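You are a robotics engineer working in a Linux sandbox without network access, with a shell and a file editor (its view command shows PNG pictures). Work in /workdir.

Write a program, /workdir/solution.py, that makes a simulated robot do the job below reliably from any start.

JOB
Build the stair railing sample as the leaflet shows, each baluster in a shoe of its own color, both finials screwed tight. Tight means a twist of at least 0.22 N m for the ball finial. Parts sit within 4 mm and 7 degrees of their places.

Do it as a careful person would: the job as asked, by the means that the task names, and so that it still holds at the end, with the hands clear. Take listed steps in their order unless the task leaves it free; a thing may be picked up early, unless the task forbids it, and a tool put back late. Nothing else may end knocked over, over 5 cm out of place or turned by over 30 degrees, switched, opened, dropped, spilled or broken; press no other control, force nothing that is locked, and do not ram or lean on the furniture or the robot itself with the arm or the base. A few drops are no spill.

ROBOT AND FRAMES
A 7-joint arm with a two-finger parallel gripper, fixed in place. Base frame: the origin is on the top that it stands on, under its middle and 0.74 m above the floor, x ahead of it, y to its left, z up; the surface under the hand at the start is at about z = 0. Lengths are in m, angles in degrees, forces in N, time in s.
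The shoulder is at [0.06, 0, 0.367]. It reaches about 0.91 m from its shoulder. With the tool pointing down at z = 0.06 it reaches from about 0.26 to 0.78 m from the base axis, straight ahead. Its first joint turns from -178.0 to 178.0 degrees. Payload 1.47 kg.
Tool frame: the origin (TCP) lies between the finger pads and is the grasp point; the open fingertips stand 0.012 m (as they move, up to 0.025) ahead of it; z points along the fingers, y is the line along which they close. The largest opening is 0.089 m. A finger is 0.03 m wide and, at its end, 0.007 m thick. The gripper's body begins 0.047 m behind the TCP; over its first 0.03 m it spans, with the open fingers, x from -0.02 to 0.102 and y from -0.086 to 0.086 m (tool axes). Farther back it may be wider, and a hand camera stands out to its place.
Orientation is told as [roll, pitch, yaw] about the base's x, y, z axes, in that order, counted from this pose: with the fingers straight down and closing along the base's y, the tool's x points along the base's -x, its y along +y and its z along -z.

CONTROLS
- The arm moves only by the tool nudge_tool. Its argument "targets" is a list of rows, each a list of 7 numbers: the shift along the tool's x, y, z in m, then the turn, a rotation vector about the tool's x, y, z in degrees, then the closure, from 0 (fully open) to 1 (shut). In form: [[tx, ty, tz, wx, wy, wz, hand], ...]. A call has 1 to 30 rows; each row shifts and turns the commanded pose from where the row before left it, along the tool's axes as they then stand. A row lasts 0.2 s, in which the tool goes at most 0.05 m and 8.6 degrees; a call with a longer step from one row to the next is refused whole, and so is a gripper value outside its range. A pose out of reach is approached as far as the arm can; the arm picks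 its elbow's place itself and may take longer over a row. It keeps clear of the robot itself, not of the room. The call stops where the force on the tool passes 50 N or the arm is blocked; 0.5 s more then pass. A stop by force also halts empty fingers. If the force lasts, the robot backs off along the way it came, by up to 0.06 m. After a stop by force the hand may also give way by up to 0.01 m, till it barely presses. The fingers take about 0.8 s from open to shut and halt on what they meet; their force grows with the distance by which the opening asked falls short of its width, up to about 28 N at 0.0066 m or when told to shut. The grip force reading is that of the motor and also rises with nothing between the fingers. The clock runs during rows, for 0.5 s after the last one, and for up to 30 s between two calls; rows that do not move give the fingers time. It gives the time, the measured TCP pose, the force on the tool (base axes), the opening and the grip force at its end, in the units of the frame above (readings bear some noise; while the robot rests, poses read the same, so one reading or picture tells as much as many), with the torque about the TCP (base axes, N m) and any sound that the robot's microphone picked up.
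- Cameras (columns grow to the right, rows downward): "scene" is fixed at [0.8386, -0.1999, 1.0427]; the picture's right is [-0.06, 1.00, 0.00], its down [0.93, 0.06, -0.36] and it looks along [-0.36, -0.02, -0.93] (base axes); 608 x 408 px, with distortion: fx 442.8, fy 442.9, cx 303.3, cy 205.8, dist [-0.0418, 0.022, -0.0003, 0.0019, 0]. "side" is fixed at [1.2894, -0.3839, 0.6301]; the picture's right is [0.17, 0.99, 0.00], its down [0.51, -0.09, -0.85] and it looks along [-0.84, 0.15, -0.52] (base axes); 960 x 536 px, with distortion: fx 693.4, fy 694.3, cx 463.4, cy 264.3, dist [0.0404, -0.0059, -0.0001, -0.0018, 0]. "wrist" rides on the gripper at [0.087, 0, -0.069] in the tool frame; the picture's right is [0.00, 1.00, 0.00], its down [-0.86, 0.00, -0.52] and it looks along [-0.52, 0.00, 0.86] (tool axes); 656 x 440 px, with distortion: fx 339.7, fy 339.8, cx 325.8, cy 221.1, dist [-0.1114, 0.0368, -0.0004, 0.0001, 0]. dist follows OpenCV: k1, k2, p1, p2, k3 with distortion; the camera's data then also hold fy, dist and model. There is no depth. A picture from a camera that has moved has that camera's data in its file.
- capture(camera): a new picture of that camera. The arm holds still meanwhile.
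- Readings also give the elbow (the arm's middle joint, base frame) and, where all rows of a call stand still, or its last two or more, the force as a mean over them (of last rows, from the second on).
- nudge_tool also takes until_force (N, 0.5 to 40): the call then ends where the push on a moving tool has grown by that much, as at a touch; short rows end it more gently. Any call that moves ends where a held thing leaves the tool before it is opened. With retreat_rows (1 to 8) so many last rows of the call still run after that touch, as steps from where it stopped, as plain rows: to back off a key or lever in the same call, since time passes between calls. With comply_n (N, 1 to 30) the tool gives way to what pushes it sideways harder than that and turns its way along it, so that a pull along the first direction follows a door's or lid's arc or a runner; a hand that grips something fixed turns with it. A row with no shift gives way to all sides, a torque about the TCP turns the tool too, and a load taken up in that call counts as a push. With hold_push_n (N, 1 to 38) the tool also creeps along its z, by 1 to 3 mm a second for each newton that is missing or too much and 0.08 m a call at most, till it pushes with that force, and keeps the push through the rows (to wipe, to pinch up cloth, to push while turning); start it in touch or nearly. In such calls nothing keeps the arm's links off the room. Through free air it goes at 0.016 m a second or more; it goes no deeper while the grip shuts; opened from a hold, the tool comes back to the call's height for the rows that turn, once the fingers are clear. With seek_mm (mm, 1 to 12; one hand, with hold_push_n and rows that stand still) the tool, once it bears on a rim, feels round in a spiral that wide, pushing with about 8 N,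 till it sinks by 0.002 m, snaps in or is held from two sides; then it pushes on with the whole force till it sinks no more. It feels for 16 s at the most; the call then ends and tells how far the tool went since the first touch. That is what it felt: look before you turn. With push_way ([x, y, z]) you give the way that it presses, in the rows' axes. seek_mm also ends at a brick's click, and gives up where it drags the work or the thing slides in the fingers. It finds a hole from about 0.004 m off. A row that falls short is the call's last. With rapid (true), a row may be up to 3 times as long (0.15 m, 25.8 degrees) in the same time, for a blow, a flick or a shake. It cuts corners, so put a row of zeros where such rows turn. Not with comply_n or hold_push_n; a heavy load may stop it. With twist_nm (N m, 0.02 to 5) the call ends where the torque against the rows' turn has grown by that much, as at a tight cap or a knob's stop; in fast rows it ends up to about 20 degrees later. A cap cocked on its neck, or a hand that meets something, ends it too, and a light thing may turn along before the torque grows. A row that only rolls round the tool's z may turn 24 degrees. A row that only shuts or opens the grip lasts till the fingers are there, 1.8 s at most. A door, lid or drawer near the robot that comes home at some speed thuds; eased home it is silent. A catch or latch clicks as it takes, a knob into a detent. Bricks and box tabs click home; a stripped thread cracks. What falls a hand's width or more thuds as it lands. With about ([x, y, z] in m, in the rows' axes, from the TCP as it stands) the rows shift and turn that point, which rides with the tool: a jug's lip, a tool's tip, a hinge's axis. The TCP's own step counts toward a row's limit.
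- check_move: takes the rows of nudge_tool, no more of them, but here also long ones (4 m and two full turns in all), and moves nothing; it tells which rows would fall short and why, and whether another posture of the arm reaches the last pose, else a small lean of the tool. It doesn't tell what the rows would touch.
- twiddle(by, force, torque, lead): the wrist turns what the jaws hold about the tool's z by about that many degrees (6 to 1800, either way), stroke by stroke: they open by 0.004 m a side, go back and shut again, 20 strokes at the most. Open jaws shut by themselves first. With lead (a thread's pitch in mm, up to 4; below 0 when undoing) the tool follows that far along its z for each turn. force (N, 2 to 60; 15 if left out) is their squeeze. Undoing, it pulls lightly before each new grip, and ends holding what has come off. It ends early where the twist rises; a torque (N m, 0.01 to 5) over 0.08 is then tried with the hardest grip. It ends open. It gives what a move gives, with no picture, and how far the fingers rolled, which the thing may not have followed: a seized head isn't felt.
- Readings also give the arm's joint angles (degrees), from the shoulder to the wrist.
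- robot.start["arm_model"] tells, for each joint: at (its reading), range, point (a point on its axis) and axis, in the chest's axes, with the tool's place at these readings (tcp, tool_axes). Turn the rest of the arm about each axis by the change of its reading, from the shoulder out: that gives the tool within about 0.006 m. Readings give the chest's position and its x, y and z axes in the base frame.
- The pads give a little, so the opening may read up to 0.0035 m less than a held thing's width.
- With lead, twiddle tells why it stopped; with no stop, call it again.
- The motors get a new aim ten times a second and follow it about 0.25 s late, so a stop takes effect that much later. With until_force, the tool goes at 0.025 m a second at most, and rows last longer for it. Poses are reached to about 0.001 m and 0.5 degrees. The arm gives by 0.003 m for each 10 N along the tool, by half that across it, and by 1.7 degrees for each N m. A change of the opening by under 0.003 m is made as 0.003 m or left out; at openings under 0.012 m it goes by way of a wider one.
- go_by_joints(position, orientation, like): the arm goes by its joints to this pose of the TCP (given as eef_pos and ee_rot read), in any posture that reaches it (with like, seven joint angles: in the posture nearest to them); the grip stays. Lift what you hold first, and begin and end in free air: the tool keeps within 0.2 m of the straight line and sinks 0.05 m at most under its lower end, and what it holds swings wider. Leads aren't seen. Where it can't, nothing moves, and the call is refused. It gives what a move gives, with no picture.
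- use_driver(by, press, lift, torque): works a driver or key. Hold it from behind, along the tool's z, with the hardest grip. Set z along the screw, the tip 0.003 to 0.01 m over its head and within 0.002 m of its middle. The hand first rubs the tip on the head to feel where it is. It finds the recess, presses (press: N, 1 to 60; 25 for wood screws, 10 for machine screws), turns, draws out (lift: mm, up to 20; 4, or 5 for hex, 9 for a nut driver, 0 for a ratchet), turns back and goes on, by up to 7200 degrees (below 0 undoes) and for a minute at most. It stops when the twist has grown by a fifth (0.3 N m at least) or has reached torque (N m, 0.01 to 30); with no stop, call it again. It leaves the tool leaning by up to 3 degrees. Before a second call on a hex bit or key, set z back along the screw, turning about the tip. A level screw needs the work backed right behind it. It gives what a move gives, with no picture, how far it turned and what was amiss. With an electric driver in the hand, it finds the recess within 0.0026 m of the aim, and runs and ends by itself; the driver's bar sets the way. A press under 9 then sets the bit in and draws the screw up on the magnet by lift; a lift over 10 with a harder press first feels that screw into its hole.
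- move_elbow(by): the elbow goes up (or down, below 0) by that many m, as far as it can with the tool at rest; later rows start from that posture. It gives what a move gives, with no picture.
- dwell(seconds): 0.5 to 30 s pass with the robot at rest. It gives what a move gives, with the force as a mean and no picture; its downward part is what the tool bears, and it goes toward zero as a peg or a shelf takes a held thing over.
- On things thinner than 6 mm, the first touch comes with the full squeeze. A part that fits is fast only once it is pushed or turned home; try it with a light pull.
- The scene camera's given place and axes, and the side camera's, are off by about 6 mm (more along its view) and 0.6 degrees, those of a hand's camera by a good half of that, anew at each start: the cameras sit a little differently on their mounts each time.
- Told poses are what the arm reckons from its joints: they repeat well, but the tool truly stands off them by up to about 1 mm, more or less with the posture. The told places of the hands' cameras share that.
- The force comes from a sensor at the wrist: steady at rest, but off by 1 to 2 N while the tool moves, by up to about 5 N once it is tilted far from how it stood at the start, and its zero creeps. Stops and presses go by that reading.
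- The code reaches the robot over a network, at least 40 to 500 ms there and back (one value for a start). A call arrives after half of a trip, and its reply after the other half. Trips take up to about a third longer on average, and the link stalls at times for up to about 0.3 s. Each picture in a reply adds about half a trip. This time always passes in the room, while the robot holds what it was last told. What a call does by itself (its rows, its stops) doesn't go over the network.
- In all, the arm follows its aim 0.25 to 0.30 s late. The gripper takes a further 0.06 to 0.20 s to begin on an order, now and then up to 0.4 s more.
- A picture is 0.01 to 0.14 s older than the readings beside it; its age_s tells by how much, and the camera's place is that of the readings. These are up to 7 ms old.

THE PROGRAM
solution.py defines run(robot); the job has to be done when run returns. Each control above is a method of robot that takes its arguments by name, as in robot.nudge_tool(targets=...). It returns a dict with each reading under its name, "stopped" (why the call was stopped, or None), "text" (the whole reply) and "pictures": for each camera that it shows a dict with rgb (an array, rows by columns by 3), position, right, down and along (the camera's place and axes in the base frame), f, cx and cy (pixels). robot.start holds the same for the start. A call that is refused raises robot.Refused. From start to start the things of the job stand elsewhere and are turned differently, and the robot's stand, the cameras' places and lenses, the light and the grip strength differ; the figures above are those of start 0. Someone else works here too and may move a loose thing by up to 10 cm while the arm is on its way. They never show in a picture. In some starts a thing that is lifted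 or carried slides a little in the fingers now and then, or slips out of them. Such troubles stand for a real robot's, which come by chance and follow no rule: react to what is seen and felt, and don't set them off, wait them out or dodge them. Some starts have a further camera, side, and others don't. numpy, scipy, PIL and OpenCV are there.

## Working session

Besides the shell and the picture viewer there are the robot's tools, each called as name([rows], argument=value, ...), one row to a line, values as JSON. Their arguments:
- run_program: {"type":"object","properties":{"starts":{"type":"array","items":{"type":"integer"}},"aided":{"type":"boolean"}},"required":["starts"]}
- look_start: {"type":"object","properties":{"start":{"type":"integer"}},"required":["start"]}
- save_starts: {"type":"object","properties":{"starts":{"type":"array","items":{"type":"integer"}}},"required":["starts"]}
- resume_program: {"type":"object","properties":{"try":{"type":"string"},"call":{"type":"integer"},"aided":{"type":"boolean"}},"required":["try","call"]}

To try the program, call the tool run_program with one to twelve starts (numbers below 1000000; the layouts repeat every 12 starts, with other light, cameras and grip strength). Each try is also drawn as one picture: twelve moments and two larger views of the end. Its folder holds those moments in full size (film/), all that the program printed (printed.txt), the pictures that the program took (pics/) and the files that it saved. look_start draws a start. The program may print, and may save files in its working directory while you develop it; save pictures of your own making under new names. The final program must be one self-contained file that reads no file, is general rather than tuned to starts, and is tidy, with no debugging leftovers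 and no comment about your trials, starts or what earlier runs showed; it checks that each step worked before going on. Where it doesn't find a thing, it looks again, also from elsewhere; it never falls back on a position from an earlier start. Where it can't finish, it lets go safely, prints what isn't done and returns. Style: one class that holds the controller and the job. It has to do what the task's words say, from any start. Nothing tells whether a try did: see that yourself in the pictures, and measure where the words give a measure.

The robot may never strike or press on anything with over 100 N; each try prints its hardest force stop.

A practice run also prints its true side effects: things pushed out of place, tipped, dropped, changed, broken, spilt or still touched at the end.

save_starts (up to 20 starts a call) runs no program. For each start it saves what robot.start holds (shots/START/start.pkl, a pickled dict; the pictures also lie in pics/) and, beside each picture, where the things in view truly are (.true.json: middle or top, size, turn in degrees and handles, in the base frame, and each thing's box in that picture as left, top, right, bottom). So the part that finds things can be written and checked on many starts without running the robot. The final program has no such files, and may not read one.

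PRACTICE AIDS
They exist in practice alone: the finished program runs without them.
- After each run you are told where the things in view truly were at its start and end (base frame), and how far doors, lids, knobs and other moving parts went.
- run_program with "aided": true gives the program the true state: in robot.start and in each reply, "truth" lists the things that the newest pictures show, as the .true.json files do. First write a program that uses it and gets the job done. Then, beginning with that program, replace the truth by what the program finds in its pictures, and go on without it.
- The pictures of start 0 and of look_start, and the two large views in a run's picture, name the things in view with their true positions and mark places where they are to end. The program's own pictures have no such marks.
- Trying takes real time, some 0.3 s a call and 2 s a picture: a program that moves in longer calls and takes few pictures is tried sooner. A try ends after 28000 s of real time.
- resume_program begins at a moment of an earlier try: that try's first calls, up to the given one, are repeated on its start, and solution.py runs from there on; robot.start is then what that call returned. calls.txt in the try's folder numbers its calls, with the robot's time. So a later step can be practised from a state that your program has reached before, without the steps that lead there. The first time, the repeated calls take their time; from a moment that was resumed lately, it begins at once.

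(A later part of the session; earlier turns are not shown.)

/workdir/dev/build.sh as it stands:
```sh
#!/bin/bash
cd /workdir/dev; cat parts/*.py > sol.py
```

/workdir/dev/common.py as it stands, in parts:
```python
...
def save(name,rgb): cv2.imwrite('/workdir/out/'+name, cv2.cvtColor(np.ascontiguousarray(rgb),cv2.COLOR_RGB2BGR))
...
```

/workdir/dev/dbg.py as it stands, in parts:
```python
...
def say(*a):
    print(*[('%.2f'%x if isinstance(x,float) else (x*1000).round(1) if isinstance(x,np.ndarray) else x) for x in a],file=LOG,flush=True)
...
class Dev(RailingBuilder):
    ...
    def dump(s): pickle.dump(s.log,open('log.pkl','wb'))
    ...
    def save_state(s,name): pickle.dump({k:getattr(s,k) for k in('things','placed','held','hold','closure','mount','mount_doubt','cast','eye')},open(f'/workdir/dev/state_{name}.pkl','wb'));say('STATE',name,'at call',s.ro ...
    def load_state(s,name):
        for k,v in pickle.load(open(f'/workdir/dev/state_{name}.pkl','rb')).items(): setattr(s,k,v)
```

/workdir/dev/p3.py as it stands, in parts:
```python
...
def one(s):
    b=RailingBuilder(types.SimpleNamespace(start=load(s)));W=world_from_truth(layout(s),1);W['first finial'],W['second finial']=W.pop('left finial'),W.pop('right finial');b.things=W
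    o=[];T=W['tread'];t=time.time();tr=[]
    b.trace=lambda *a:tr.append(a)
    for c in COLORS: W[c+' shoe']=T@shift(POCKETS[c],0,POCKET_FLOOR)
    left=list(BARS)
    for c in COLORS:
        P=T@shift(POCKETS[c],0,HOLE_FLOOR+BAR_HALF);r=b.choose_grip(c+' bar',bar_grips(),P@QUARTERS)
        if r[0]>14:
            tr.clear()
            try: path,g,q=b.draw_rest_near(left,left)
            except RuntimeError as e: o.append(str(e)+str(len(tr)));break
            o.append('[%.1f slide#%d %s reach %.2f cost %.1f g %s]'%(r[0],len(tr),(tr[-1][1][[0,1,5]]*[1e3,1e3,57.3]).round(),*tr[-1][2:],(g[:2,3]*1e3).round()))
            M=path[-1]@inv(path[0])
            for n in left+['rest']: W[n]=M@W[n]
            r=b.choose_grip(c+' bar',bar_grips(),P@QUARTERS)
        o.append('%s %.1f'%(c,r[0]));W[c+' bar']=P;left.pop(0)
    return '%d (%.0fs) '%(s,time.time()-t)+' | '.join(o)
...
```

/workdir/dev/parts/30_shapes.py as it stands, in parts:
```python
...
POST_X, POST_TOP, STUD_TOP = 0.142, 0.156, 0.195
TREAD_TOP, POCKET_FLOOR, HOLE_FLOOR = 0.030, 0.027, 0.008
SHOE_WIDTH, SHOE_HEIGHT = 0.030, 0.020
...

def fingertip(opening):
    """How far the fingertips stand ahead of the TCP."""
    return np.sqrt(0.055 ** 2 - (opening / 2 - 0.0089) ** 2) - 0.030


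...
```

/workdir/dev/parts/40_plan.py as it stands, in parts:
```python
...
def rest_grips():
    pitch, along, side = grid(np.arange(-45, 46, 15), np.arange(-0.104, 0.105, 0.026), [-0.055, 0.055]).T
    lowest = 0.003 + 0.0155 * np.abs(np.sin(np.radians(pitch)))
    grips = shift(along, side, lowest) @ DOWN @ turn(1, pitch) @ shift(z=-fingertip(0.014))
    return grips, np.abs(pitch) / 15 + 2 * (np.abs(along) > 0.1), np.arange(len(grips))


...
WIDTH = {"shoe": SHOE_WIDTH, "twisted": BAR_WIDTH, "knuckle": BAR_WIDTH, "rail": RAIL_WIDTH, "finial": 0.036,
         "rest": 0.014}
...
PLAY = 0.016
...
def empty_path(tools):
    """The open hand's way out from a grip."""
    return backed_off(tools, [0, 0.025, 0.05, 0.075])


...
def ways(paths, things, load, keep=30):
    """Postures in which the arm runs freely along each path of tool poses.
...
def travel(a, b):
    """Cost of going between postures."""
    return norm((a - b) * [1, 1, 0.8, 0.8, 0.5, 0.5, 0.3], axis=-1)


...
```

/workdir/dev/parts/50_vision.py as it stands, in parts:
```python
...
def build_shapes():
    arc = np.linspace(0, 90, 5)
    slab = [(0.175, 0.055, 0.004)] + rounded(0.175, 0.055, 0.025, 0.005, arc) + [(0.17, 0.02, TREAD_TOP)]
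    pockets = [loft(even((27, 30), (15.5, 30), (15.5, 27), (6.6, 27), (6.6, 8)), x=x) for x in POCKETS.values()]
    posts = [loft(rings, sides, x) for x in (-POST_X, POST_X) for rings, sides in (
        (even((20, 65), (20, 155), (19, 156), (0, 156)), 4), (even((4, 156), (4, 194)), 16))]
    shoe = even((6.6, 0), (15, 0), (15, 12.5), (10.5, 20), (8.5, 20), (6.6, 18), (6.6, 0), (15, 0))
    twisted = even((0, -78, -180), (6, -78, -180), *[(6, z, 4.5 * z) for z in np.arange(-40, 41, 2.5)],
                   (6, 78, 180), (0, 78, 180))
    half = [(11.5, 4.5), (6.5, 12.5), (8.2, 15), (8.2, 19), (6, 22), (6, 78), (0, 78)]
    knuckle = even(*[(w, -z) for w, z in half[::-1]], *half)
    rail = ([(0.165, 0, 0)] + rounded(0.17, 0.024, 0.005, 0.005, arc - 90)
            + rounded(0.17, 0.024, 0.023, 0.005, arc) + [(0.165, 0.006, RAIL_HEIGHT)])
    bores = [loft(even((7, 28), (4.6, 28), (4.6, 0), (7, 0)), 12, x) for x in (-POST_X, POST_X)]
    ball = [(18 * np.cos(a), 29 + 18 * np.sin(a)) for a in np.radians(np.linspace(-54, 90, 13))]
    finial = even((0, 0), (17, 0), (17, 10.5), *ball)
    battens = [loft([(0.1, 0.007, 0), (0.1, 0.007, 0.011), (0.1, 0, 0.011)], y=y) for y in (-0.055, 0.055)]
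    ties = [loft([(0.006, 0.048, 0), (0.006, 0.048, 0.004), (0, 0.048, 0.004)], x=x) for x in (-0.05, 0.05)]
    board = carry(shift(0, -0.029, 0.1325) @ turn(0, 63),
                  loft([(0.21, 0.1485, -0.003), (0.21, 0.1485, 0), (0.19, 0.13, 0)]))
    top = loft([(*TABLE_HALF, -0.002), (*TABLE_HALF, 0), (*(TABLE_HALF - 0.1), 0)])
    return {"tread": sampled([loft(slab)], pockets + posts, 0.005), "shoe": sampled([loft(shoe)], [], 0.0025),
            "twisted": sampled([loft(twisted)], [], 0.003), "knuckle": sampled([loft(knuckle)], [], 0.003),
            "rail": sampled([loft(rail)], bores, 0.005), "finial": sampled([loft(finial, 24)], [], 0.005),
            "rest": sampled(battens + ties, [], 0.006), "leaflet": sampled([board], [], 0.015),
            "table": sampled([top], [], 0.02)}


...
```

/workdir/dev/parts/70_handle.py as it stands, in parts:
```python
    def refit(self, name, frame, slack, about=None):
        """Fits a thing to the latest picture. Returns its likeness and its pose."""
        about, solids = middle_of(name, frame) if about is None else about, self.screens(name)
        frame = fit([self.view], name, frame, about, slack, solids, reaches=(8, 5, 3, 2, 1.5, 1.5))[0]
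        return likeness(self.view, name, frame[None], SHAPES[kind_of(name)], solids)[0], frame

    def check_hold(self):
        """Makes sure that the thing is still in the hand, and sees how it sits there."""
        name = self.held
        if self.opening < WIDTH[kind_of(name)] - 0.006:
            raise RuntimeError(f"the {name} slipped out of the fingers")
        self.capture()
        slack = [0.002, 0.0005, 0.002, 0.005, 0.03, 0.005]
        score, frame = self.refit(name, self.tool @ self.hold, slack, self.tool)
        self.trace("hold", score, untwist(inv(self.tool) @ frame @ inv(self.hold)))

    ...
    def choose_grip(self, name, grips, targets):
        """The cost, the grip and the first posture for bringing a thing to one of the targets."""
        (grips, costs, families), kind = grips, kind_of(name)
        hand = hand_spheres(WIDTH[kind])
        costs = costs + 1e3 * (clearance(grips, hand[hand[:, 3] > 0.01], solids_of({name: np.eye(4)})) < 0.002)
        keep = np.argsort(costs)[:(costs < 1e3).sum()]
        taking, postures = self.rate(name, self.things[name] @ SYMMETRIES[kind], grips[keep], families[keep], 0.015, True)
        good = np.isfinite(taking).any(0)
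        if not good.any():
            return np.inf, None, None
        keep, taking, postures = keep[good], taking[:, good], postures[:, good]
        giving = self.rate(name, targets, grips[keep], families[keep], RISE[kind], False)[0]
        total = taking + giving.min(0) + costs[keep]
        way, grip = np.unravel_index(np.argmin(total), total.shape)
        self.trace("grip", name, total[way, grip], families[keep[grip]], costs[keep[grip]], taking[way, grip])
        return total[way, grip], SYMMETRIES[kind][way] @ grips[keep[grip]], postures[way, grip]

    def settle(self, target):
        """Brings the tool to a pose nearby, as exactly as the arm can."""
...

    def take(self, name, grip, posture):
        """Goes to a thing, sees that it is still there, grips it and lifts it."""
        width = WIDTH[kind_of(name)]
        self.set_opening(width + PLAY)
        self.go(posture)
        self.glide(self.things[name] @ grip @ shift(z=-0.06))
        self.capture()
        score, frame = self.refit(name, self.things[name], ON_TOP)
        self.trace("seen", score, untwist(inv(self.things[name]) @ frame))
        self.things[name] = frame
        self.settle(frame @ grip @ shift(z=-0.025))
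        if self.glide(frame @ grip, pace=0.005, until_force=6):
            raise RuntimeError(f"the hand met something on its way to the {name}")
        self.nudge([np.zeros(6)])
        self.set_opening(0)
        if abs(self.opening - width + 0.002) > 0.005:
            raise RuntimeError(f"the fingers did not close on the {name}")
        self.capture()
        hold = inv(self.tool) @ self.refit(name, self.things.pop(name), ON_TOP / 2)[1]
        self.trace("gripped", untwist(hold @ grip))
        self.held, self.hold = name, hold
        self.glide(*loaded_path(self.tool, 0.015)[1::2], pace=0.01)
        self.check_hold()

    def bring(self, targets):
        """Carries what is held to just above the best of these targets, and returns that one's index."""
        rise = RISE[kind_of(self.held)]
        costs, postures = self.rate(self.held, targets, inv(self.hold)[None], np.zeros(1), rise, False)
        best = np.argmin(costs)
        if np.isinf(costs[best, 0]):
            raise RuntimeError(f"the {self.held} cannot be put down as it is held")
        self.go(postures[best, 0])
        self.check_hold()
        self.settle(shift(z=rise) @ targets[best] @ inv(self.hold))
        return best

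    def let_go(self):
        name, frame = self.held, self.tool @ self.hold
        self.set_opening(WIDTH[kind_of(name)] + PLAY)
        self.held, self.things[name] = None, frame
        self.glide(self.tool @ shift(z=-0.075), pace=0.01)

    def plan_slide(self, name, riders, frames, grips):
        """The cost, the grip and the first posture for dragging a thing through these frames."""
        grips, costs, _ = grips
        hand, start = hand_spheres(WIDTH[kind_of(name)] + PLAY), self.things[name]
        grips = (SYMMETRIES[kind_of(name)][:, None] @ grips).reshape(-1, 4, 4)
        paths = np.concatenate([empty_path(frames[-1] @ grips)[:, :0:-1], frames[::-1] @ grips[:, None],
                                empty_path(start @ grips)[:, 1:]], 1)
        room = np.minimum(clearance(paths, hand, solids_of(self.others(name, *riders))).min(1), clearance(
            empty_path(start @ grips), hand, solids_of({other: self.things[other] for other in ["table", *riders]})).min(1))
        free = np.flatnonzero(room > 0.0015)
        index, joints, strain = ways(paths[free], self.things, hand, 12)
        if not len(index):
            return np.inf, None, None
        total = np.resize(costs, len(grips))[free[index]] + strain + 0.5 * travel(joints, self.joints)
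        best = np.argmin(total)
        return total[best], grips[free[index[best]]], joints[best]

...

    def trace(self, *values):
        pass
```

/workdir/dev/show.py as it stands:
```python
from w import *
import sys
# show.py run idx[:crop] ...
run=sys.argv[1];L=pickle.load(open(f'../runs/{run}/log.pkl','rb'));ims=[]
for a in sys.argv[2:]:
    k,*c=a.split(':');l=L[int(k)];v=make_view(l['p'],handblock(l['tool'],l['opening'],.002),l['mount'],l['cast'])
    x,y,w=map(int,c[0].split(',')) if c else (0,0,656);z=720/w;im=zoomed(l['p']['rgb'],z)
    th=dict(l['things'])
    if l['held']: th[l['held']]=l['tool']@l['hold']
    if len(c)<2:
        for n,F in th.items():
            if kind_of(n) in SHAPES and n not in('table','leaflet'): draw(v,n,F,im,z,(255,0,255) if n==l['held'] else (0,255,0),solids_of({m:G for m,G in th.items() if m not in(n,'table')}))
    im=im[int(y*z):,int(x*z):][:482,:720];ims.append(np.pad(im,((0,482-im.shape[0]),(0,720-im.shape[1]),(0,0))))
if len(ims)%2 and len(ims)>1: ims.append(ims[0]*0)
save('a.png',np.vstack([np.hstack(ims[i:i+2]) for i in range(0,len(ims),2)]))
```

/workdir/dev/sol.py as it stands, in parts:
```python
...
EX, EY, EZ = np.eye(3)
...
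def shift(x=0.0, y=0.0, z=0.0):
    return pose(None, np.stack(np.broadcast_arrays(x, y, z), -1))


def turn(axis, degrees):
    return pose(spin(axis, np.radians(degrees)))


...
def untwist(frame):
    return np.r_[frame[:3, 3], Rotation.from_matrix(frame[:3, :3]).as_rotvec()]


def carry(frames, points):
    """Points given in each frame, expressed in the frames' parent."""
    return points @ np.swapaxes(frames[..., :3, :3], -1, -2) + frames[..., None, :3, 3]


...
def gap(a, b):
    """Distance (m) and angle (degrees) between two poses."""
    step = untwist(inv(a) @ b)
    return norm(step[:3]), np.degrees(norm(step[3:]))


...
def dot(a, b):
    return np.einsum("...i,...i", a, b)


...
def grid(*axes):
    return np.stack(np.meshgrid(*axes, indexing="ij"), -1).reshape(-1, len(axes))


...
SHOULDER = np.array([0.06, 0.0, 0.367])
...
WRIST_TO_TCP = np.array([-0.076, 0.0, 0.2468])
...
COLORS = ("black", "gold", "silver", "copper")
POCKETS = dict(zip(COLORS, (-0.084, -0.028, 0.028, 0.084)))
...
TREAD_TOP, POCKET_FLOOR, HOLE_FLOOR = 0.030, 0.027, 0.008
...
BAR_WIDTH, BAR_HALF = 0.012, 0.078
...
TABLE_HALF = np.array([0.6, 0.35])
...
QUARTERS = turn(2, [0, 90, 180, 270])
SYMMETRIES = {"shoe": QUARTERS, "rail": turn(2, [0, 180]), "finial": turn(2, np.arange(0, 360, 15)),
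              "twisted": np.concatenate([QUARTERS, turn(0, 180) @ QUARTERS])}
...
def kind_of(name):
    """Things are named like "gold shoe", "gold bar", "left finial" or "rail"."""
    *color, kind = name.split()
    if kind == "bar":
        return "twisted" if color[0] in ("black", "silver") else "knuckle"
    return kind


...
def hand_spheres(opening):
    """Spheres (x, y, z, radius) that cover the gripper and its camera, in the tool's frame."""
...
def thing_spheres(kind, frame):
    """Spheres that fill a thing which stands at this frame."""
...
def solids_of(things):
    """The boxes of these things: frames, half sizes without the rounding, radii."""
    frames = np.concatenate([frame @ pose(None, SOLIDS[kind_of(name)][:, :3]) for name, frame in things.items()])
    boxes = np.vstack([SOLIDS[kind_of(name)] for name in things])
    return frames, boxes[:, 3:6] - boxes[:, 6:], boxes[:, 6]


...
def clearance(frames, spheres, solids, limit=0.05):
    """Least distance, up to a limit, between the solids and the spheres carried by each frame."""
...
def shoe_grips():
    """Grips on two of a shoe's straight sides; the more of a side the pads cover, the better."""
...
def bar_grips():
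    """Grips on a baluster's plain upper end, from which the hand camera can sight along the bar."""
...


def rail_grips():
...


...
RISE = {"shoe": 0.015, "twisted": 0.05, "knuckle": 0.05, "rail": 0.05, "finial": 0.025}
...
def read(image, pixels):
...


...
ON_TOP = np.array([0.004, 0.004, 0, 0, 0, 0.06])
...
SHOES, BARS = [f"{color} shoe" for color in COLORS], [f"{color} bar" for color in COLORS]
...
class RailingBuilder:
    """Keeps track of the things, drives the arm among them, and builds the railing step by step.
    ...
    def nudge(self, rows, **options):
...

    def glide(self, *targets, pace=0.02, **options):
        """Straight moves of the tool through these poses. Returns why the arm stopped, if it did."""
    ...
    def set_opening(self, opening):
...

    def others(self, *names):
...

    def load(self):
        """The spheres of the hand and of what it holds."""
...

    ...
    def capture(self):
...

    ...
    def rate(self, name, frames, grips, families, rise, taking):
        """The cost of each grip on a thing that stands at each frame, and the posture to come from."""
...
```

```bash
cd /workdir/dev; python3 - <<'E'
p='parts/70_handle.py';s=open(p).read()
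a=s.index('    def plan_slide');b=s.index('    def trace(self')
s=s[:a]+'''    # ------------------------------------------------------------ sliding

    def slides(self, name, riders, moves):
        """The frames along those of these moves (x, y, degrees) that meet nothing and end on the table."""
        start, steps = self.things[name], moves[:, None] * np.linspace(0, 1, 7)[:, None]
        frames = start @ shift(steps[..., 0], steps[..., 1]) @ turn(2, steps[..., 2])
        spheres = np.vstack([thing_spheres(kind_of(part), inv(start) @ self.things[part]) for part in [name, *riders]])
        room = clearance(frames, spheres, solids_of(self.others("table", name, *riders)))
        ends = carry(inv(self.things["table"]) @ frames[:, -1], spheres[:, :3])
        on_table = (np.abs(ends[..., :2]) < TABLE_HALF - 0.02).all((1, 2))
        return frames[(room.min(1) > np.minimum(room[:, 0] - 0.002, 0.012)) & on_table]

    def slide_grip(self, name, riders, frames, grips):
        """The cost, the grip and the first posture for dragging a thing through these frames."""
        (grips, costs, _), kind = grips, kind_of(name)
        hand, grips = hand_spheres(WIDTH[kind] + PLAY), (SYMMETRIES[kind][:, None] @ grips).reshape(-1, 4, 4)
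        entry = empty_path(frames[0] @ grips)
        paths = np.concatenate([empty_path(frames[-1] @ grips)[:, ::-1], frames[-2:0:-1] @ grips[:, None], entry], 1)
        room = np.minimum(clearance(paths, hand, solids_of(self.others(name, *riders))).min(1),
                          clearance(entry, hand, solids_of(self.things)).min(1))
        free = np.flatnonzero(room > 0.0015)
        index, joints, strain = ways(paths[free], self.things, hand, 12)
        if not len(index):
            return np.inf, None, None
        total = (np.resize(costs, len(grips)) + 0.004 / room)[free[index]] + strain + 0.5 * travel(joints, self.joints)
        best = np.argmin(total)
        return total[best], grips[free[index[best]]], joints[best]

    def plan_rest(self, bars):
        """A way to slide the rest after which the first of the bars on it is easy to take, and the others too."""
        steps, start = np.arange(-0.15, 0.151, 0.03), self.things["rest"]
        paths = self.slides("rest", bars, grid(steps, steps, np.arange(-90, 91, 15)))
        costs = np.array([np.dot(gap(start, path[-1]), [0.4, 0.0005]) for path in paths])
        hand, solids = hand_spheres(BAR_WIDTH + PLAY), solids_of(self.others("table", "rest", *bars))
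        for bar, weight in zip(bars, (2, 0.5, 0.5, 0.5)):
            grips = inv(start) @ self.things[bar] @ SYMMETRIES["twisted"] @ shift(z=0.058) @ turn(1, -115)
            tools = paths[:, -1:] @ grips[np.argsort(grips[:, 2, 2])[:2]]
            reach = norm(carry(tools, -WRIST_TO_TCP[None] * EZ)[..., 0, :] - SHOULDER, axis=-1)
            room = clearance(empty_path(tools)[:, :, ::3], hand[hand[:, 3] > 0.01], solids).min(2)
            costs += weight * (np.maximum(reach, 0.6) + 0.1 * (room < 0.012)).min(1)
        for path in paths[np.argsort(costs)[:40]]:
            cost, grip, posture = self.slide_grip("rest", bars, path, rest_grips())
            self.trace("slide", untwist(inv(start) @ path[-1]), 0., cost)
            if cost < 16:
                return path, grip, posture
        raise RuntimeError("the rest cannot be drawn near")

'''+s[b:]
open(p,'w').write(s)
p='parts/40_plan.py';s=open(p).read()
s=s.replace('''    pitch, along, side = grid(np.arange(-45, 46, 15), np.arange(-0.104, 0.105, 0.026), [-0.055, 0.055]).T
    lowest = 0.003 + 0.0155 * np.abs(np.sin(np.radians(pitch)))
''','''    pitch, along, side = grid(np.arange(-45, 46, 15), np.arange(-0.104, 0.105, 0.013), [-0.055, 0.055]).T
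    lowest = np.where(np.abs(np.abs(along) - 0.05) < 0.02, 0.006, 0.003) + 0.0155 * np.abs(np.sin(np.radians(pitch)))
''').replace("np.abs(pitch) / 15 + 2 * (np.abs(along) > 0.1), np.arange(len(grips))","500 * lowest + 30 * np.abs(along), np.arange(len(grips))")
open(p,'w').write(s)
E
sh build.sh; sed -i 's/b.draw_rest_near(left,left)/b.plan_rest(left)/' p3.py; OMP_NUM_THREADS=1 timeout 500 python3 p3.py
```

```text
0 (5s) [15.9 slide#1 [60. 30. 90.] reach 0.00 cost 10.1 g [104. -55.]] | black 10.1 | [inf slide#1 [30. 30. 15.] reach 0.00 cost 7.0 g [  0. -55.]] | gold 9.2 | silver 10.3 | [inf slide#1 [-30.   0. -30.] reach 0.00 cost 7.1 g [  0. -55.]] | copper 10.0
1 (5s) [inf slide#1 [ 0. -0. 90.] reach 0.00 cost 11.9 g [ 52. -55.]] | black 11.3 | [inf slide#1 [30. 30. 15.] reach 0.00 cost 10.8 g [-104.  -55.]] | gold 11.4 | silver 11.6 | [inf slide#1 [-90. -30. -15.] reach 0.00 cost 12.7 g [-84. -55.]] | copper 10.5
2 (4s) black 11.5 | [inf slide#1 [  0. -60. -90.] reach 0.00 cost 14.5 g [45. 55.]] | gold 9.6 | silver 9.6 | [inf slide#1 [120. -30.  -0.] reach 0.00 cost 7.1 g [-0. 55.]] | copper 9.9
3 (5s) black 13.3 | [inf slide#1 [  0.  60. -45.] reach 0.00 cost 10.0 g [ 6. 55.]] | gold 10.4 | [inf slide#1 [ 30.   0. -15.] reach 0.00 cost 6.9 g [ 0. 55.]] | silver 9.9 | [inf slide#1 [-30. -60.  45.] reach 0.00 cost 10.0 g [19. 55.]] | copper 10.1
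4 (5s) [17.9 slide#1 [ 30.  30. -45.] reach 0.00 cost 9.1 g [104.  55.]] | black 10.0 | gold 9.2 | [inf slide#1 [ 30.   0. -15.] reach 0.00 cost 6.3 g [-0. 55.]] | silver 9.8 | [inf slide#1 [ 30. -30.  60.] reach 0.00 cost 8.2 g [26. 55.]] | copper 9.2
5 (4s) black 10.5 | [inf slide#1 [  0. -30.  45.] reach 0.00 cost 8.7 g [ 26. -55.]] | gold 9.5 | silver 9.5 | [inf slide#1 [ 0.  0. 30.] reach 0.00 cost 6.6 g [  0. -55.]] | copper 9.6
6 (6s) [22.6 slide#1 [  30. -150.  -75.] reach 0.00 cost 9.3 g [-0. 55.]] | black 10.1 | [inf slide#1 [60. 30.  0.] reach 0.00 cost 7.1 g [-0. 55.]] | gold 9.1 | [inf slide#1 [-30. -30. -45.] reach 0.00 cost 8.2 g [-13.  55.]] | silver 9.2 | [inf slide#1 [ 0.  0. 60.] reach 0.00 cost 8.4 g [-13.  55.]] | copper 8.8
7 (4s) black 12.7 | [inf slide#1 [ 30. -30. -75.] reach 0.00 cost 10.4 g [19. 55.]] | gold 10.2 | silver 9.9 | [inf slide#1 [-30.  30. -45.] reach 0.00 cost 6.7 g [ 0. 55.]] | copper 9.7
8 (4s) black 11.5 | [inf slide#1 [  0.  60. -60.] reach 0.00 cost 8.7 g [26. 55.]] | gold 10.5 | silver 9.7 | [inf slide#1 [-30. -30.  30.] reach 0.00 cost 8.6 g [13. 55.]] | copper 10.0
9 (2s) black 11.8 | [inf slide#1 [-60. -30. -90.] reach 0.00 cost 8.2 g [-0. 55.]] | gold 9.8 | silver 9.5 | copper 10.5
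10 (2s) black 9.4 | gold 10.3 | silver 10.7 | copper 9.8
11 (4s) black 11.3 | gold 10.6 | [inf slide#1 [ 30.  30. -30.] reach 0.00 cost 8.3 g [13. 55.]] | silver 10.0 | [inf slide#1 [ 30.   0. -15.] reach 0.00 cost 6.5 g [-13.  55.]] | copper 9.8
```

```bash
cd /workdir/dev; python3 - <<'E'
p='parts/70_handle.py';s=open(p).read()
s=s.replace('''    def take(self, name, grip, posture):
        """Goes to a thing, sees that it is still there, grips it and lifts it."""
''','''    def grasp(self, name, grip, posture):
        """Goes to a thing, sees that it is still there, and grips it."""
''').replace('''        self.capture()
        hold = inv''','''
    def take(self, name, grip, posture):
        self.grasp(name, grip, posture)
        self.capture()
        hold = inv''')
s=s.replace('''    def trace(self''','''    def slide(self, name, riders, frames, grip, posture):
        """Drags a thing, with what lies on it, through these frames."""
        self.grasp(name, grip, posture)
        start = self.tool
        stopped = self.glide(*frames[1:] @ inv(frames[0]) @ start, pace=0.01, until_force=15)
        self.nudge([np.zeros(6)])
        for part in [name, *riders]:
            self.things[part] = self.tool @ inv(start) @ self.things[part]
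        self.set_opening(WIDTH[kind_of(name)] + PLAY)
        self.glide(empty_path(self.tool)[-1], pace=0.01)
        self.trace("slid", stopped)

    def trace(self''')
open(p,'w').write(s)
E
sh build.sh
cat > ../solution.py <<'E'
import sys;sys.path.insert(0,'/workdir/dev')
from dbg import *
import traceback
def tr(b,key):
    return [(t['centre'],t['yaw'],t.get('tilt')) for t in b.robot.truth or [] if all(k in t['name'] for k in key.split())]
def run(robot):
    b=Dev(robot);b.load_state('a');Z=[np.zeros(6)]
    try:
        for c in COLORS:
            n=c+' shoe';loc=shift(POCKETS[c],0,POCKET_FLOOR)@QUARTERS
            _,g,q=b.choose_grip(n,shoe_grips(),b.things['tread']@loc);b.take(n,g,q)
            k=b.bring(b.things['tread']@loc);b.check_hold();T0=b.things['tread']
            sc,T=b.refit('tread',T0,[.003,.003,.001,.003,.003,.02]);say('tread',sc,untwist(inv(T0)@T))
            goal=T@shift(*{'black':(.002,0),'gold':(0,.002),'silver':(.003,0),'copper':(.002,-.002)}[c])@loc[k]@inv(b.hold)
            b.settle(shift(z=.006)@goal);b.glide(shift(z=-.003)@goal,pace=.002,until_force=4)
            e=lambda:untwist(inv(T@loc[0])@b.tool@b.hold@inv(QUARTERS[k]))
            say('short',e())
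            if e()[2]>.001:
                b.nudge([np.zeros(6)]*2,hold_push_n=8,seek_mm=4,push_way=(-b.tool[2,:3]).tolist());say('short',e())
            b.let_go();b.capture();sc,F=b.refit(n,b.things[n],[.002,.002,.002,.05,.05,.05]);say('after',sc,untwist(inv(T@loc[0])@F@inv(QUARTERS[k])),tr(b,n))
            b.things[n]=T0@loc[k]
        b.save_state('b')
        left=list(BARS)
        for c in COLORS[:2]:
            n=c+' bar';loc=shift(POCKETS[c],0,HOLE_FLOOR+BAR_HALF)@QUARTERS
            cost,g,q=b.choose_grip(n,bar_grips(),b.things['tread']@loc)
            if cost>14:
                b.slide('rest',left,*b.plan_rest(left));b.capture()
                for m in left+['rest']: sc,F=b.refit(m,b.things[m],ON_TOP*2);say('after slide',m,sc,untwist(inv(b.things[m])@F),tr(b,m));b.things[m]=F
                cost,g,q=b.choose_grip(n,bar_grips(),b.things['tread']@loc)
            b.take(n,g,q);left.pop(0)
            k=b.bring(b.things['tread']@loc);b.check_hold();T0=b.things['tread']
            sc,T=b.refit('tread',T0,[.003,.003,.001,.003,.003,.02]);say('tread',sc,untwist(inv(T0)@T))
            goal=T@loc[k]@inv(b.hold)
            b.settle(shift(z=.043)@goal);b.glide(shift(z=-.008)@goal,pace=.003,until_force=6)
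            e=lambda:untwist(inv(T@loc[0])@b.tool@b.hold@inv(QUARTERS[k]))
            say('short',e())
            if e()[2]>.012:
                b.nudge([np.zeros(6)]*2,hold_push_n=8,seek_mm=4,push_way=(-b.tool[2,:3]).tolist());say('short',e())
            b.let_go();b.capture();sc,F=b.refit(n,b.things[n],[.002,.002,.004,.05,.05,.05]);say('after',sc,untwist(inv(T@loc[0])@F@inv(QUARTERS[k])),tr(b,n))
            b.things[n]=T0@loc[k]
        b.save_state('c')
    except Exception as e: print(traceback.format_exc()[-500:])
    finally: b.dump()
E
```

```text
(no output)
```

resume_program(try="011_start2", call=15, aided=true)

```text
start 2: the program ran to its end; ended at 316 s after 179 calls; force stops 0; side effects: baluster is still touched; picture: runs/015_start2/film.png
truly, at the start (base frame, m): black baluster shoe middle [0.299, 0.154, 0.01], turned -21.0 degrees; black twisted baluster middle [0.671, -0.425, 0.018], turned 175.0 degrees; gold baluster shoe middle [0.373, 0.099, 0.01], turned -49.0 degrees; gold knuckle baluster middle [0.723, -0.429, 0.018], turned 175.0 degrees; silver baluster shoe middle [0.334, 0.017, 0.01], turned -114.0 degrees; silver twisted baluster middle [0.775, -0.433, 0.018], turned 175.0 degrees; copper baluster shoe middle [0.249, 0.087, 0.01], turned 72.0 degrees; copper knuckle baluster middle [0.62, -0.421, 0.018], turned 175.0 degrees; oak handrail middle [0.551, -0.017, 0.014], turned -57.0 degrees; ball finial middle [0.198, 0.203, 0.018], turned 89.0 degrees; ball finial middle [0.236, -0.116, 0.018], turned 75.0 degrees; stair tread middle [0.457, -0.174, 0.098], turned 137.0 degrees
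truly, at the end (base frame, m): black baluster shoe middle [0.519, -0.231, 0.037], turned 137.0 degrees; black twisted baluster middle [0.518, -0.231, 0.088], turned 137.0 degrees; gold baluster shoe middle [0.478, -0.193, 0.037], turned -133.0 degrees; gold knuckle baluster middle [0.677, -0.391, 0.087], turned 86.0 degrees; silver baluster shoe middle [0.436, -0.155, 0.037], turned 138.0 degrees; silver twisted baluster middle [0.699, -0.445, 0.018], turned 86.0 degrees; copper baluster shoe middle [0.396, -0.116, 0.037], turned 47.0 degrees; copper knuckle baluster middle [0.709, -0.29, 0.018], turned 86.0 degrees; oak handrail middle [0.551, -0.017, 0.014], turned -57.0 degrees; ball finial middle [0.198, 0.203, 0.018], turned 89.0 degrees; ball finial middle [0.236, -0.116, 0.018], turned 75.0 degrees; baluster rest middle [0.704, -0.368, 0.006], turned 86.0 degrees; railing leaflet middle [0.459, -0.574, 0.133], turned 142.0 degrees; stair tread middle [0.457, -0.174, 0.098], turned 137.0 degrees
Traceback (most recent call last):
  File "solution.py", line 32, in run
    k=b.bring(b.things['tread']@loc);b.check_hold();T0=b.things['tread']
  File "/workdir/dev/sol.py", line 1086, in bring
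    raise RuntimeError(f"the {self.held} cannot be put down as it is held")
RuntimeError: the gold bar cannot be put down as it is held
```

```bash
cd /workdir; grep -E "REFUSED|\*|^[a-zA-Z]|seek|force': (15|6)" runs/015_start2/log.txt | grep -v -E "hold|gripped|seen" | sed 's/stopped in row.*asked.*/STOP/' | cut -c1-330; sed -n '/STATE b/,$p' runs/015_start2/log.txt | grep -E "hold|gripped|seen|pic"
```

```text
* grip black shoe 11.25 -16.00 3.18 3.78
  #11 nud t47 p[0.2989, 0.1539, 0.0345] r[-0.2, -15.9, 159.0] F[-0.2, 0.4, 0.3] M[-0.05, -0.05, 0.02] op0.0461 {'until_force': 6} 
tread 0.57 [ 0.4  0.  -0.1  0.1 -2.4 -0.1]
short [ 1.7  0.2  3.5 -0.1  2.4 -0.3]
short [-0.1 -0.4 -0.1  5.  -2.8 10.5]
after 1.25 [-1.  -0.2 -0.   5.  10.2  3.3] [([0.519, -0.231, 0.037], 138.0, 0)]
* grip gold shoe 8.77 0.00 2.33 3.10
  #42 nud t94 p[0.3724, 0.0995, 0.0326] r[0.0, -0.1, -48.9] F[-0.1, 0.0, 0.1] M[0.01, -0.01, 0.01] op0.0461 {'until_force': 6} 
tread 0.67 [-0.8 -0.3  0.1  2.5  2.3  2.6]
short [-0.3  1.4  2.4 -4.2 -4.1 -0.5]
short [ -0.3   0.1  -1.6 -13.   -2.4  -0.5]
after 1.61 [ 0.1  1.3 -0.3 15.9 -2.9 -2.8] [([0.478, -0.193, 0.037], -133.0, 0)]
* grip silver shoe 9.81 0.00 2.33 3.93
  #71 nud t149 p[0.3333, 0.0174, 0.0325] r[0.2, -0.4, 156.0] F[-0.2, -0.2, 0.2] M[0.03, -0.03, 0.01] op0.0461 {'until_force': 6} 
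tread 0.66 [-0.4  0.5  0.  -5.2 -0.5  0.7]
short [ 3.   0.4  2.9  0.  -4.8  2.5]
short [  0.1  -0.1  -0.  -12.3  12.6   5.8]
after 1.09 [ 0.5  0.5  0.5  1.5 13.1  6.3] [([0.436, -0.155, 0.037], 138.0, 0)]
* grip copper shoe 10.96 -16.00 3.18 3.57
  #99 nud t200 p[0.2493, 0.0873, 0.0346] r[0.0, -16.1, 161.9] F[-0.4, 0.1, 0.1] M[0.0, -0.08, 0.0] op0.0461 {'until_force': 6} 
  #105 go_by_joints REFUSED it found no way there; nothing moved {'position': [0.62, -0.009, 0.227], 'orientation': [-24.863, 34.414, 160.062], 'like': [-36.004, 16.927, 40.415, 127.239, 86.722, 2.35, -74.517]} from [-36.2, 34.4, 58.7, 139.9, 148.8, -38.6, -113.7]
tread 0.40 [ 0.2  0.3  0.3 -0.1 -5.5 -0.9]
short [ 2.2 -2.2  2.2  0.  -1.5  3. ]
short [ -0.8  -0.2  -1.6  10.  -10.3   0.7]
after 1.40 [-0.3 -0.3 -0.9 -2.5  7.5 -3.1] [([0.396, -0.116, 0.037], 47.0, 0)]
STATE b at call 120
* grip black bar 10.81 40.00 3.40 4.47
  #130 nud t247 p[0.6767, -0.3516, 0.0383] r[0.3, -40.3, -95.3] F[-0.6, 0.1, 0.0] M[-0.01, -0.05, 0.05] op0.0281 {'until_force': 6} 
tread 1.34 [-0.3  0.2  0.6  1.4 -1.   0.2]
  #145 nud t267 p[0.5057, -0.246, 0.1622] r[-0.3, 49.7, -133.3] F[-0.2, -0.7, 0.3] M[0.04, 0.03, 0.07] op0.0127 {'until_force': 6} STOP
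short [-0.9  0.1  1.2  0.3  0.5 -1.5]
after 1.23 [  0.6   2.2   4.8 -11.3   0.7 -17.8] []
* slide [    0.    -60.      0.     -0.     -0.  -1570.8] 0.00 14.11
  #157 nud t283 p[0.6456, -0.4775, 0.0334] r[0.0, 14.9, 175.4] F[-0.1, -0.5, 0.5] M[0.07, -0.01, 0.02] op0.0283 {'until_force': 6} 
  #160 nud t292 p[0.6362, -0.3526, 0.0336] r[0.2, 15.0, 106.9] F[0.1, -1.7, 0.4] M[-0.08, -0.07, 0.09] op0.0139 {'until_force': 15} 
  #161 nud t294 p[0.6524, -0.3157, 0.0335] r[0.3, 15.1, 85.5] F[-0.7, -1.2, 0.6] M[0.03, -0.06, 0.05] op0.0139 {'until_force': 15} 
* slid None
after slide gold bar 1.66 [-0.7  0.   0.9 -0.1 16.3 -0.1] []
after slide silver bar 0.00 [ 0.  0.  0.  0. -0.  0.] []
after slide copper bar 1.72 [ 0.4  0.   0.4 -0.1 17.3 -0.1] []
after slide rest 1.48 [ 0.7 -0.6  0.  -0.   0.   7.2] [([0.704, -0.368, 0.006], 86.0, 0)]
* grip gold bar 9.03 25.00 2.40 3.43
  #173 nud t310 p[0.6334, -0.389, 0.0428] r[-0.1, -24.8, -3.9] F[-0.2, -0.2, 0.4] M[0.02, -0.01, 0.01] op0.0269 {'until_force': 6} 
  pic 25
* seen 0.91 [-0.9  0.  -1.2  0.   5.6  0. ]
  pic 26
* gripped [ 0.4  0.6 -0.9  1.2  3.5 -4.7]
  pic 27
* hold 0.09 [ 0.4 -0.2 -0.6  1.4 -2.2  1.3]
  pic 28
* hold 0.19 [-0.1 -0.1 -0.7  0.4 -0.4  0.3]
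  pic 29
* hold 0.15 [ 0.2 -0.1 -0.7  1.1  0.5  1. ]
  pic 30
  pic 31
* seen 1.47 [ 1.6 -0.1  0.   0.   0.  -3.6]
  pic 32
  pic 33
* seen 1.38 [ 0.3  0.   0.9  0.  -0.9  0. ]
  pic 34
* gripped [ 0.4 -0.6  0.5 -2.3 -0.2 -5.7]
  pic 35
* hold 0.68 [ 0.3  0.   0.1 -0.3 -6.4 -0.2]
```

```bash
cd /workdir/dev; python3 show.py 015_start2 26 29 30 35; cat > d1.py <<'E'
from w import *
import types
L=pickle.load(open('../runs/015_start2/log.pkl','rb'));l=L[35];b=RailingBuilder(types.SimpleNamespace(start=load(2)));b.things=l['things'];b.held,b.hold=l['held'],l['hold']
loc=b.things['tread']@shift(POCKETS['gold'],0,HOLE_FLOOR+BAR_HALF)@QUARTERS
print(inv(b.hold).round(3));print((loc@inv(b.hold))[:,2].round(3))
print(b.rate(b.held,loc,inv(b.hold)[None],np.zeros(1),.05,False)[0])
E
python3 d1.py
```

```text
[[ 0.006  1.    -0.002  0.001]
 [-0.422  0.    -0.906  0.025]
 [-0.906  0.006  0.422 -0.069]
 [ 0.     0.     0.     1.   ]]
[[-0.906  0.006  0.422  0.017]
 [-0.906  0.006  0.422  0.017]
 [-0.906  0.006  0.422  0.017]
 [-0.906  0.006  0.422  0.017]]
[[inf]
 [inf]
 [inf]
 [inf]]
```

View /workdir/out/a.png

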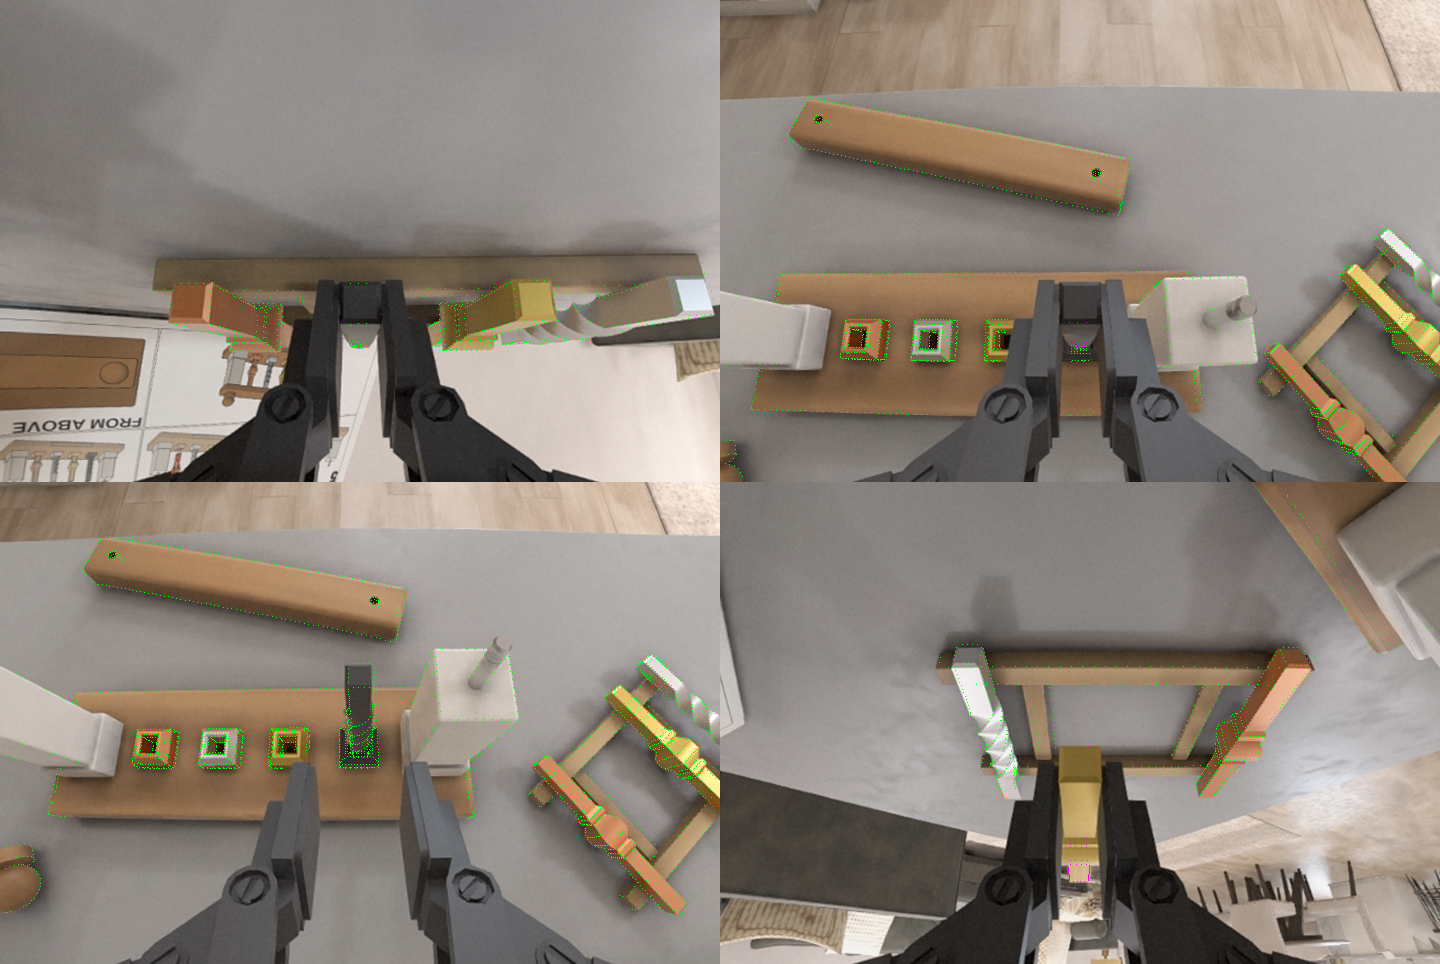

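```bash
cd /workdir/dev; python3 - <<'E'
p='parts/30_shapes.py';s=open(p).read()
s=s.replace('0.030, 0.027, 0.008','0.030, 0.027, 0.010')
open(p,'w').write(s)
p='parts/50_vision.py';s=open(p).read()
s=s.replace('(6.6, 27), (6.6, 8))','(6.6, 27), (6.6, 10))')
open(p,'w').write(s)
p='parts/70_handle.py';s=open(p).read()
s=s.replace("self.rate(name, targets, grips[keep]","self.rate(name, variants(name, targets), grips[keep]")
s=s.replace("self.things[name] @ SYMMETRIES[kind], grips[keep]","variants(name, self.things[name]), grips[keep]")
s=s.replace('''the best of these targets, and returns that one's index."""
        rise = RISE[kind_of(self.held)]''','''the best of these targets, and returns that target."""
        rise, targets = RISE[kind_of(self.held)], variants(self.held, targets)''').replace("        return best\n","        return targets[best]\n")
open(p,'w').write(s)
p='parts/30_shapes.py';s=open(p).read()
s=s.replace('''def fingertip(''','''def variants(name, frames):
    """All frames in which a thing stands just as in one of these."""
    return (frames[..., None, :, :] @ SYMMETRIES[kind_of(name)]).reshape(-1, 4, 4)


def fingertip(''',1)
open(p,'w').write(s)
s=open('dbg.py').read()
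s+='''    def tr(b,key): return [(t['centre'],t['yaw'],t.get('tilt')) for t in b.robot.truth or [] if all(k in t['name'] for k in key.split())]
'''
open('dbg.py','w').write(s)
E
sh build.sh; grep STATE ../runs/015_start2/log.txt
cat > ../solution.py <<'E'
import sys;sys.path.insert(0,'/workdir/dev')
from dbg import *
import traceback
def run(robot):
    b=Dev(robot);b.load_state('b');Z=[np.zeros(6)]
    try:
        left=list(BARS)
        for c,off in zip(COLORS,((0,0),(.002,0),(0,.004),(0,0))):
            n=c+' bar';T0=b.things['tread'];P=T0@shift(POCKETS[c],0,HOLE_FLOOR+BAR_HALF)
            cost,g,q=b.choose_grip(n,bar_grips(),P)
            if cost>14:
                b.slide('rest',left,*b.plan_rest(left))
                cost,g,q=b.choose_grip(n,bar_grips(),P)
            b.take(n,g,q);left.pop(0)
            loc=inv(T0)@b.bring(P);b.check_hold()
            sc,T=b.refit('tread',T0,[.003,.003,.001,.003,.003,.02]);say('tread',sc,untwist(inv(T0)@T))
            goal=T@shift(*off)@loc@inv(b.hold)
            b.settle(shift(z=.041)@goal);b.glide(shift(z=-.003)@goal,pace=.003,until_force=6)
            e=lambda:untwist(inv(T)@b.tool@b.hold@inv(loc))
            say('short',e())
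            if (b.tool[2,3]-goal[2,3])>.003:
                b.nudge([np.zeros(6)]*2,hold_push_n=8,seek_mm=5,push_way=(-b.tool[2,:3]).tolist());say('short',e())
            b.let_go();b.capture();say('after',b.tr(c+' baluster'))
            b.things[n]=T0@loc
        b.save_state('c')
        n='rail';P=T0@shift(z=POST_TOP);cost,g,q=b.choose_grip(n,rail_grips(),P);b.take(n,g,q)
        loc=inv(T0)@b.bring(P);b.check_hold()
        sc,T=b.refit('tread',T0,[.003,.003,.001,.003,.003,.02]);say('tread',sc,untwist(inv(T0)@T))
        for cam in('side','scene'):
            try: save(cam+'.png',robot.capture(camera=cam)['pictures'][cam]['rgb'])
            except Exception as e: print(e)
        b.save_state('d')
        goal=T0@loc@inv(b.hold)
        b.settle(shift(z=.043)@goal);b.glide(shift(z=-.003)@goal,pace=.003,until_force=6)
        say('short',untwist(inv(T0)@b.tool@b.hold@inv(loc)))
    except Exception as e: print(traceback.format_exc()[-500:])
    finally: b.dump()
E
```

```text
STATE b at call 120
```

resume_program(try="015_start2", call=133, aided=true)

```text
start 2: the program ran to its end; ended at 251 s after 9 calls; force stops 0; side effects: shoe is still touched; picture: runs/016_start2/film.png
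truly, at the start (base frame, m): black baluster shoe middle [0.299, 0.154, 0.01], turned -21.0 degrees; black twisted baluster middle [0.671, -0.425, 0.018], turned 175.0 degrees; gold baluster shoe middle [0.373, 0.099, 0.01], turned -49.0 degrees; gold knuckle baluster middle [0.723, -0.429, 0.018], turned 175.0 degrees; silver baluster shoe middle [0.334, 0.017, 0.01], turned -114.0 degrees; silver twisted baluster middle [0.775, -0.433, 0.018], turned 175.0 degrees; copper baluster shoe middle [0.249, 0.087, 0.01], turned 72.0 degrees; copper knuckle baluster middle [0.62, -0.421, 0.018], turned 175.0 degrees; oak handrail middle [0.551, -0.017, 0.014], turned -57.0 degrees; ball finial middle [0.198, 0.203, 0.018], turned 89.0 degrees; ball finial middle [0.236, -0.116, 0.018], turned 75.0 degrees; stair tread middle [0.457, -0.174, 0.098], turned 137.0 degrees
truly, at the end (base frame, m): black baluster shoe middle [0.519, -0.231, 0.037], turned 138.0 degrees; black twisted baluster middle [0.669, -0.429, 0.018], turned 171.0 degrees; gold baluster shoe middle [0.478, -0.194, 0.037], turned -133.0 degrees; gold knuckle baluster middle [0.723, -0.429, 0.018], turned 175.0 degrees; silver baluster shoe middle [0.437, -0.155, 0.037], turned 137.0 degrees; silver twisted baluster middle [0.775, -0.433, 0.018], turned 175.0 degrees; copper baluster shoe middle [0.679, -0.348, 0.037], turned -179.0 degrees; copper knuckle baluster middle [0.62, -0.421, 0.018], turned 175.0 degrees; oak handrail middle [0.551, -0.017, 0.014], turned -57.0 degrees; ball finial middle [0.198, 0.203, 0.018], turned 89.0 degrees; ball finial middle [0.236, -0.116, 0.018], turned 75.0 degrees; baluster rest middle [0.697, -0.427, 0.006], turned 175.0 degrees; stair tread middle [0.457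, -0.174, 0.098], turned 137.0 degrees; railing leaflet middle [0.459, -0.574, 0.133], turned 142.0 degrees
Traceback (most recent call last):
  File "solution.py", line 14, in run
    b.take(n,g,q);left.pop(0)
    ~~~~~~^^^^^^^
  File "/workdir/dev/sol.py", line 1077, in take
    self.grasp(name, grip, posture)
    ~~~~~~~~~~^^^^^^^^^^^^^^^^^^^^^
  File "/workdir/dev/sol.py", line 1070, in grasp
    raise RuntimeError(f"the hand met something on its way to the {name}")
RuntimeError: the hand met something on its way to the black bar
```

```bash
cd /workdir; grep -E "REFUSED|\*|^[a-zA-Z]|seek|force': (6).*stopped" runs/016_start2/log.txt | grep -v -E "hold " | sed 's/stopped in row.*asked.*/STOP/' | cut -c1-230; sed -n 130,137p runs/015_start2/calls.txt; grep -B3 "STATE b" runs/015_start2/log.txt | cut -c1-100
```

```text
* grip black bar 10.82 40.00 3.40 4.47
* seen 0.38 [-1.2  0.  -1.2  0.  13.   0. ]
  #8 nud t251 p[0.6804, -0.3368, 0.0584] r[0.0, -39.8, -94.2] F[-0.8, 0.3, -0.3] M[-0.04, -0.07, 0.07] op0.0305 {'until_force': 6} STOP
130 217.8 s nudge_tool
131 219.3 s nudge_tool
132 229.6 s nudge_tool
133 230.9 s nudge_tool
134 233.4 s nudge_tool
135 233.5 s capture
136 235.3 s nudge_tool
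137 237.3 s go_by_joints
  #119 nud t233 p[0.4128, -0.1313, 0.133] r[0.5, -16.9, 136.7] F[-0.4, -0.1, -0.2] M[0.03, -0.06, -0
  pic 24
after 1.40 [-0.3 -0.3 -0.9 -2.5  7.5 -3.1] [([0.396, -0.116, 0.037], 47.0, 0)]
STATE b at call 120
```

resume_program(try="015_start2", call=135, aided=true)

```text
start 2: the program ran to its end; ended at 494 s after 168 calls; force stops 0; side effects: handrail is still touched; picture: runs/017_start2/film.png
truly, at the start (base frame, m): black baluster shoe middle [0.299, 0.154, 0.01], turned -21.0 degrees; black twisted baluster middle [0.671, -0.425, 0.018], turned 175.0 degrees; gold baluster shoe middle [0.373, 0.099, 0.01], turned -49.0 degrees; gold knuckle baluster middle [0.723, -0.429, 0.018], turned 175.0 degrees; silver baluster shoe middle [0.334, 0.017, 0.01], turned -114.0 degrees; silver twisted baluster middle [0.775, -0.433, 0.018], turned 175.0 degrees; copper baluster shoe middle [0.249, 0.087, 0.01], turned 72.0 degrees; copper knuckle baluster middle [0.62, -0.421, 0.018], turned 175.0 degrees; oak handrail middle [0.551, -0.017, 0.014], turned -57.0 degrees; ball finial middle [0.198, 0.203, 0.018], turned 89.0 degrees; ball finial middle [0.236, -0.116, 0.018], turned 75.0 degrees; stair tread middle [0.457, -0.174, 0.098], turned 137.0 degrees
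truly, at the end (base frame, m): black baluster shoe middle [0.519, -0.231, 0.037], turned 137.0 degrees; black twisted baluster middle [0.519, -0.23, 0.088], turned 137.0 degrees; gold baluster shoe middle [0.478, -0.193, 0.037], turned -133.0 degrees; gold knuckle baluster middle [0.478, -0.193, 0.088], turned 137.0 degrees; silver baluster shoe middle [0.437, -0.155, 0.037], turned 137.0 degrees; silver twisted baluster middle [0.437, -0.155, 0.088], turned 137.0 degrees; copper baluster shoe middle [0.395, -0.117, 0.037], turned 47.0 degrees; copper knuckle baluster middle [0.396, -0.117, 0.088], turned 138.0 degrees; oak handrail middle [0.457, -0.173, 0.19], turned -43.0 degrees; ball finial middle [0.198, 0.203, 0.018], turned 89.0 degrees; ball finial middle [0.236, -0.116, 0.018], turned 75.0 degrees; stair tread middle [0.457, -0.174, 0.098], turned 137.0 degrees; railing leaflet middle [0.459, -0.574, 0.133], turned 142.0 degrees; baluster rest middle [0.696, -0.457, 0.006], turned 86.0 degrees
```

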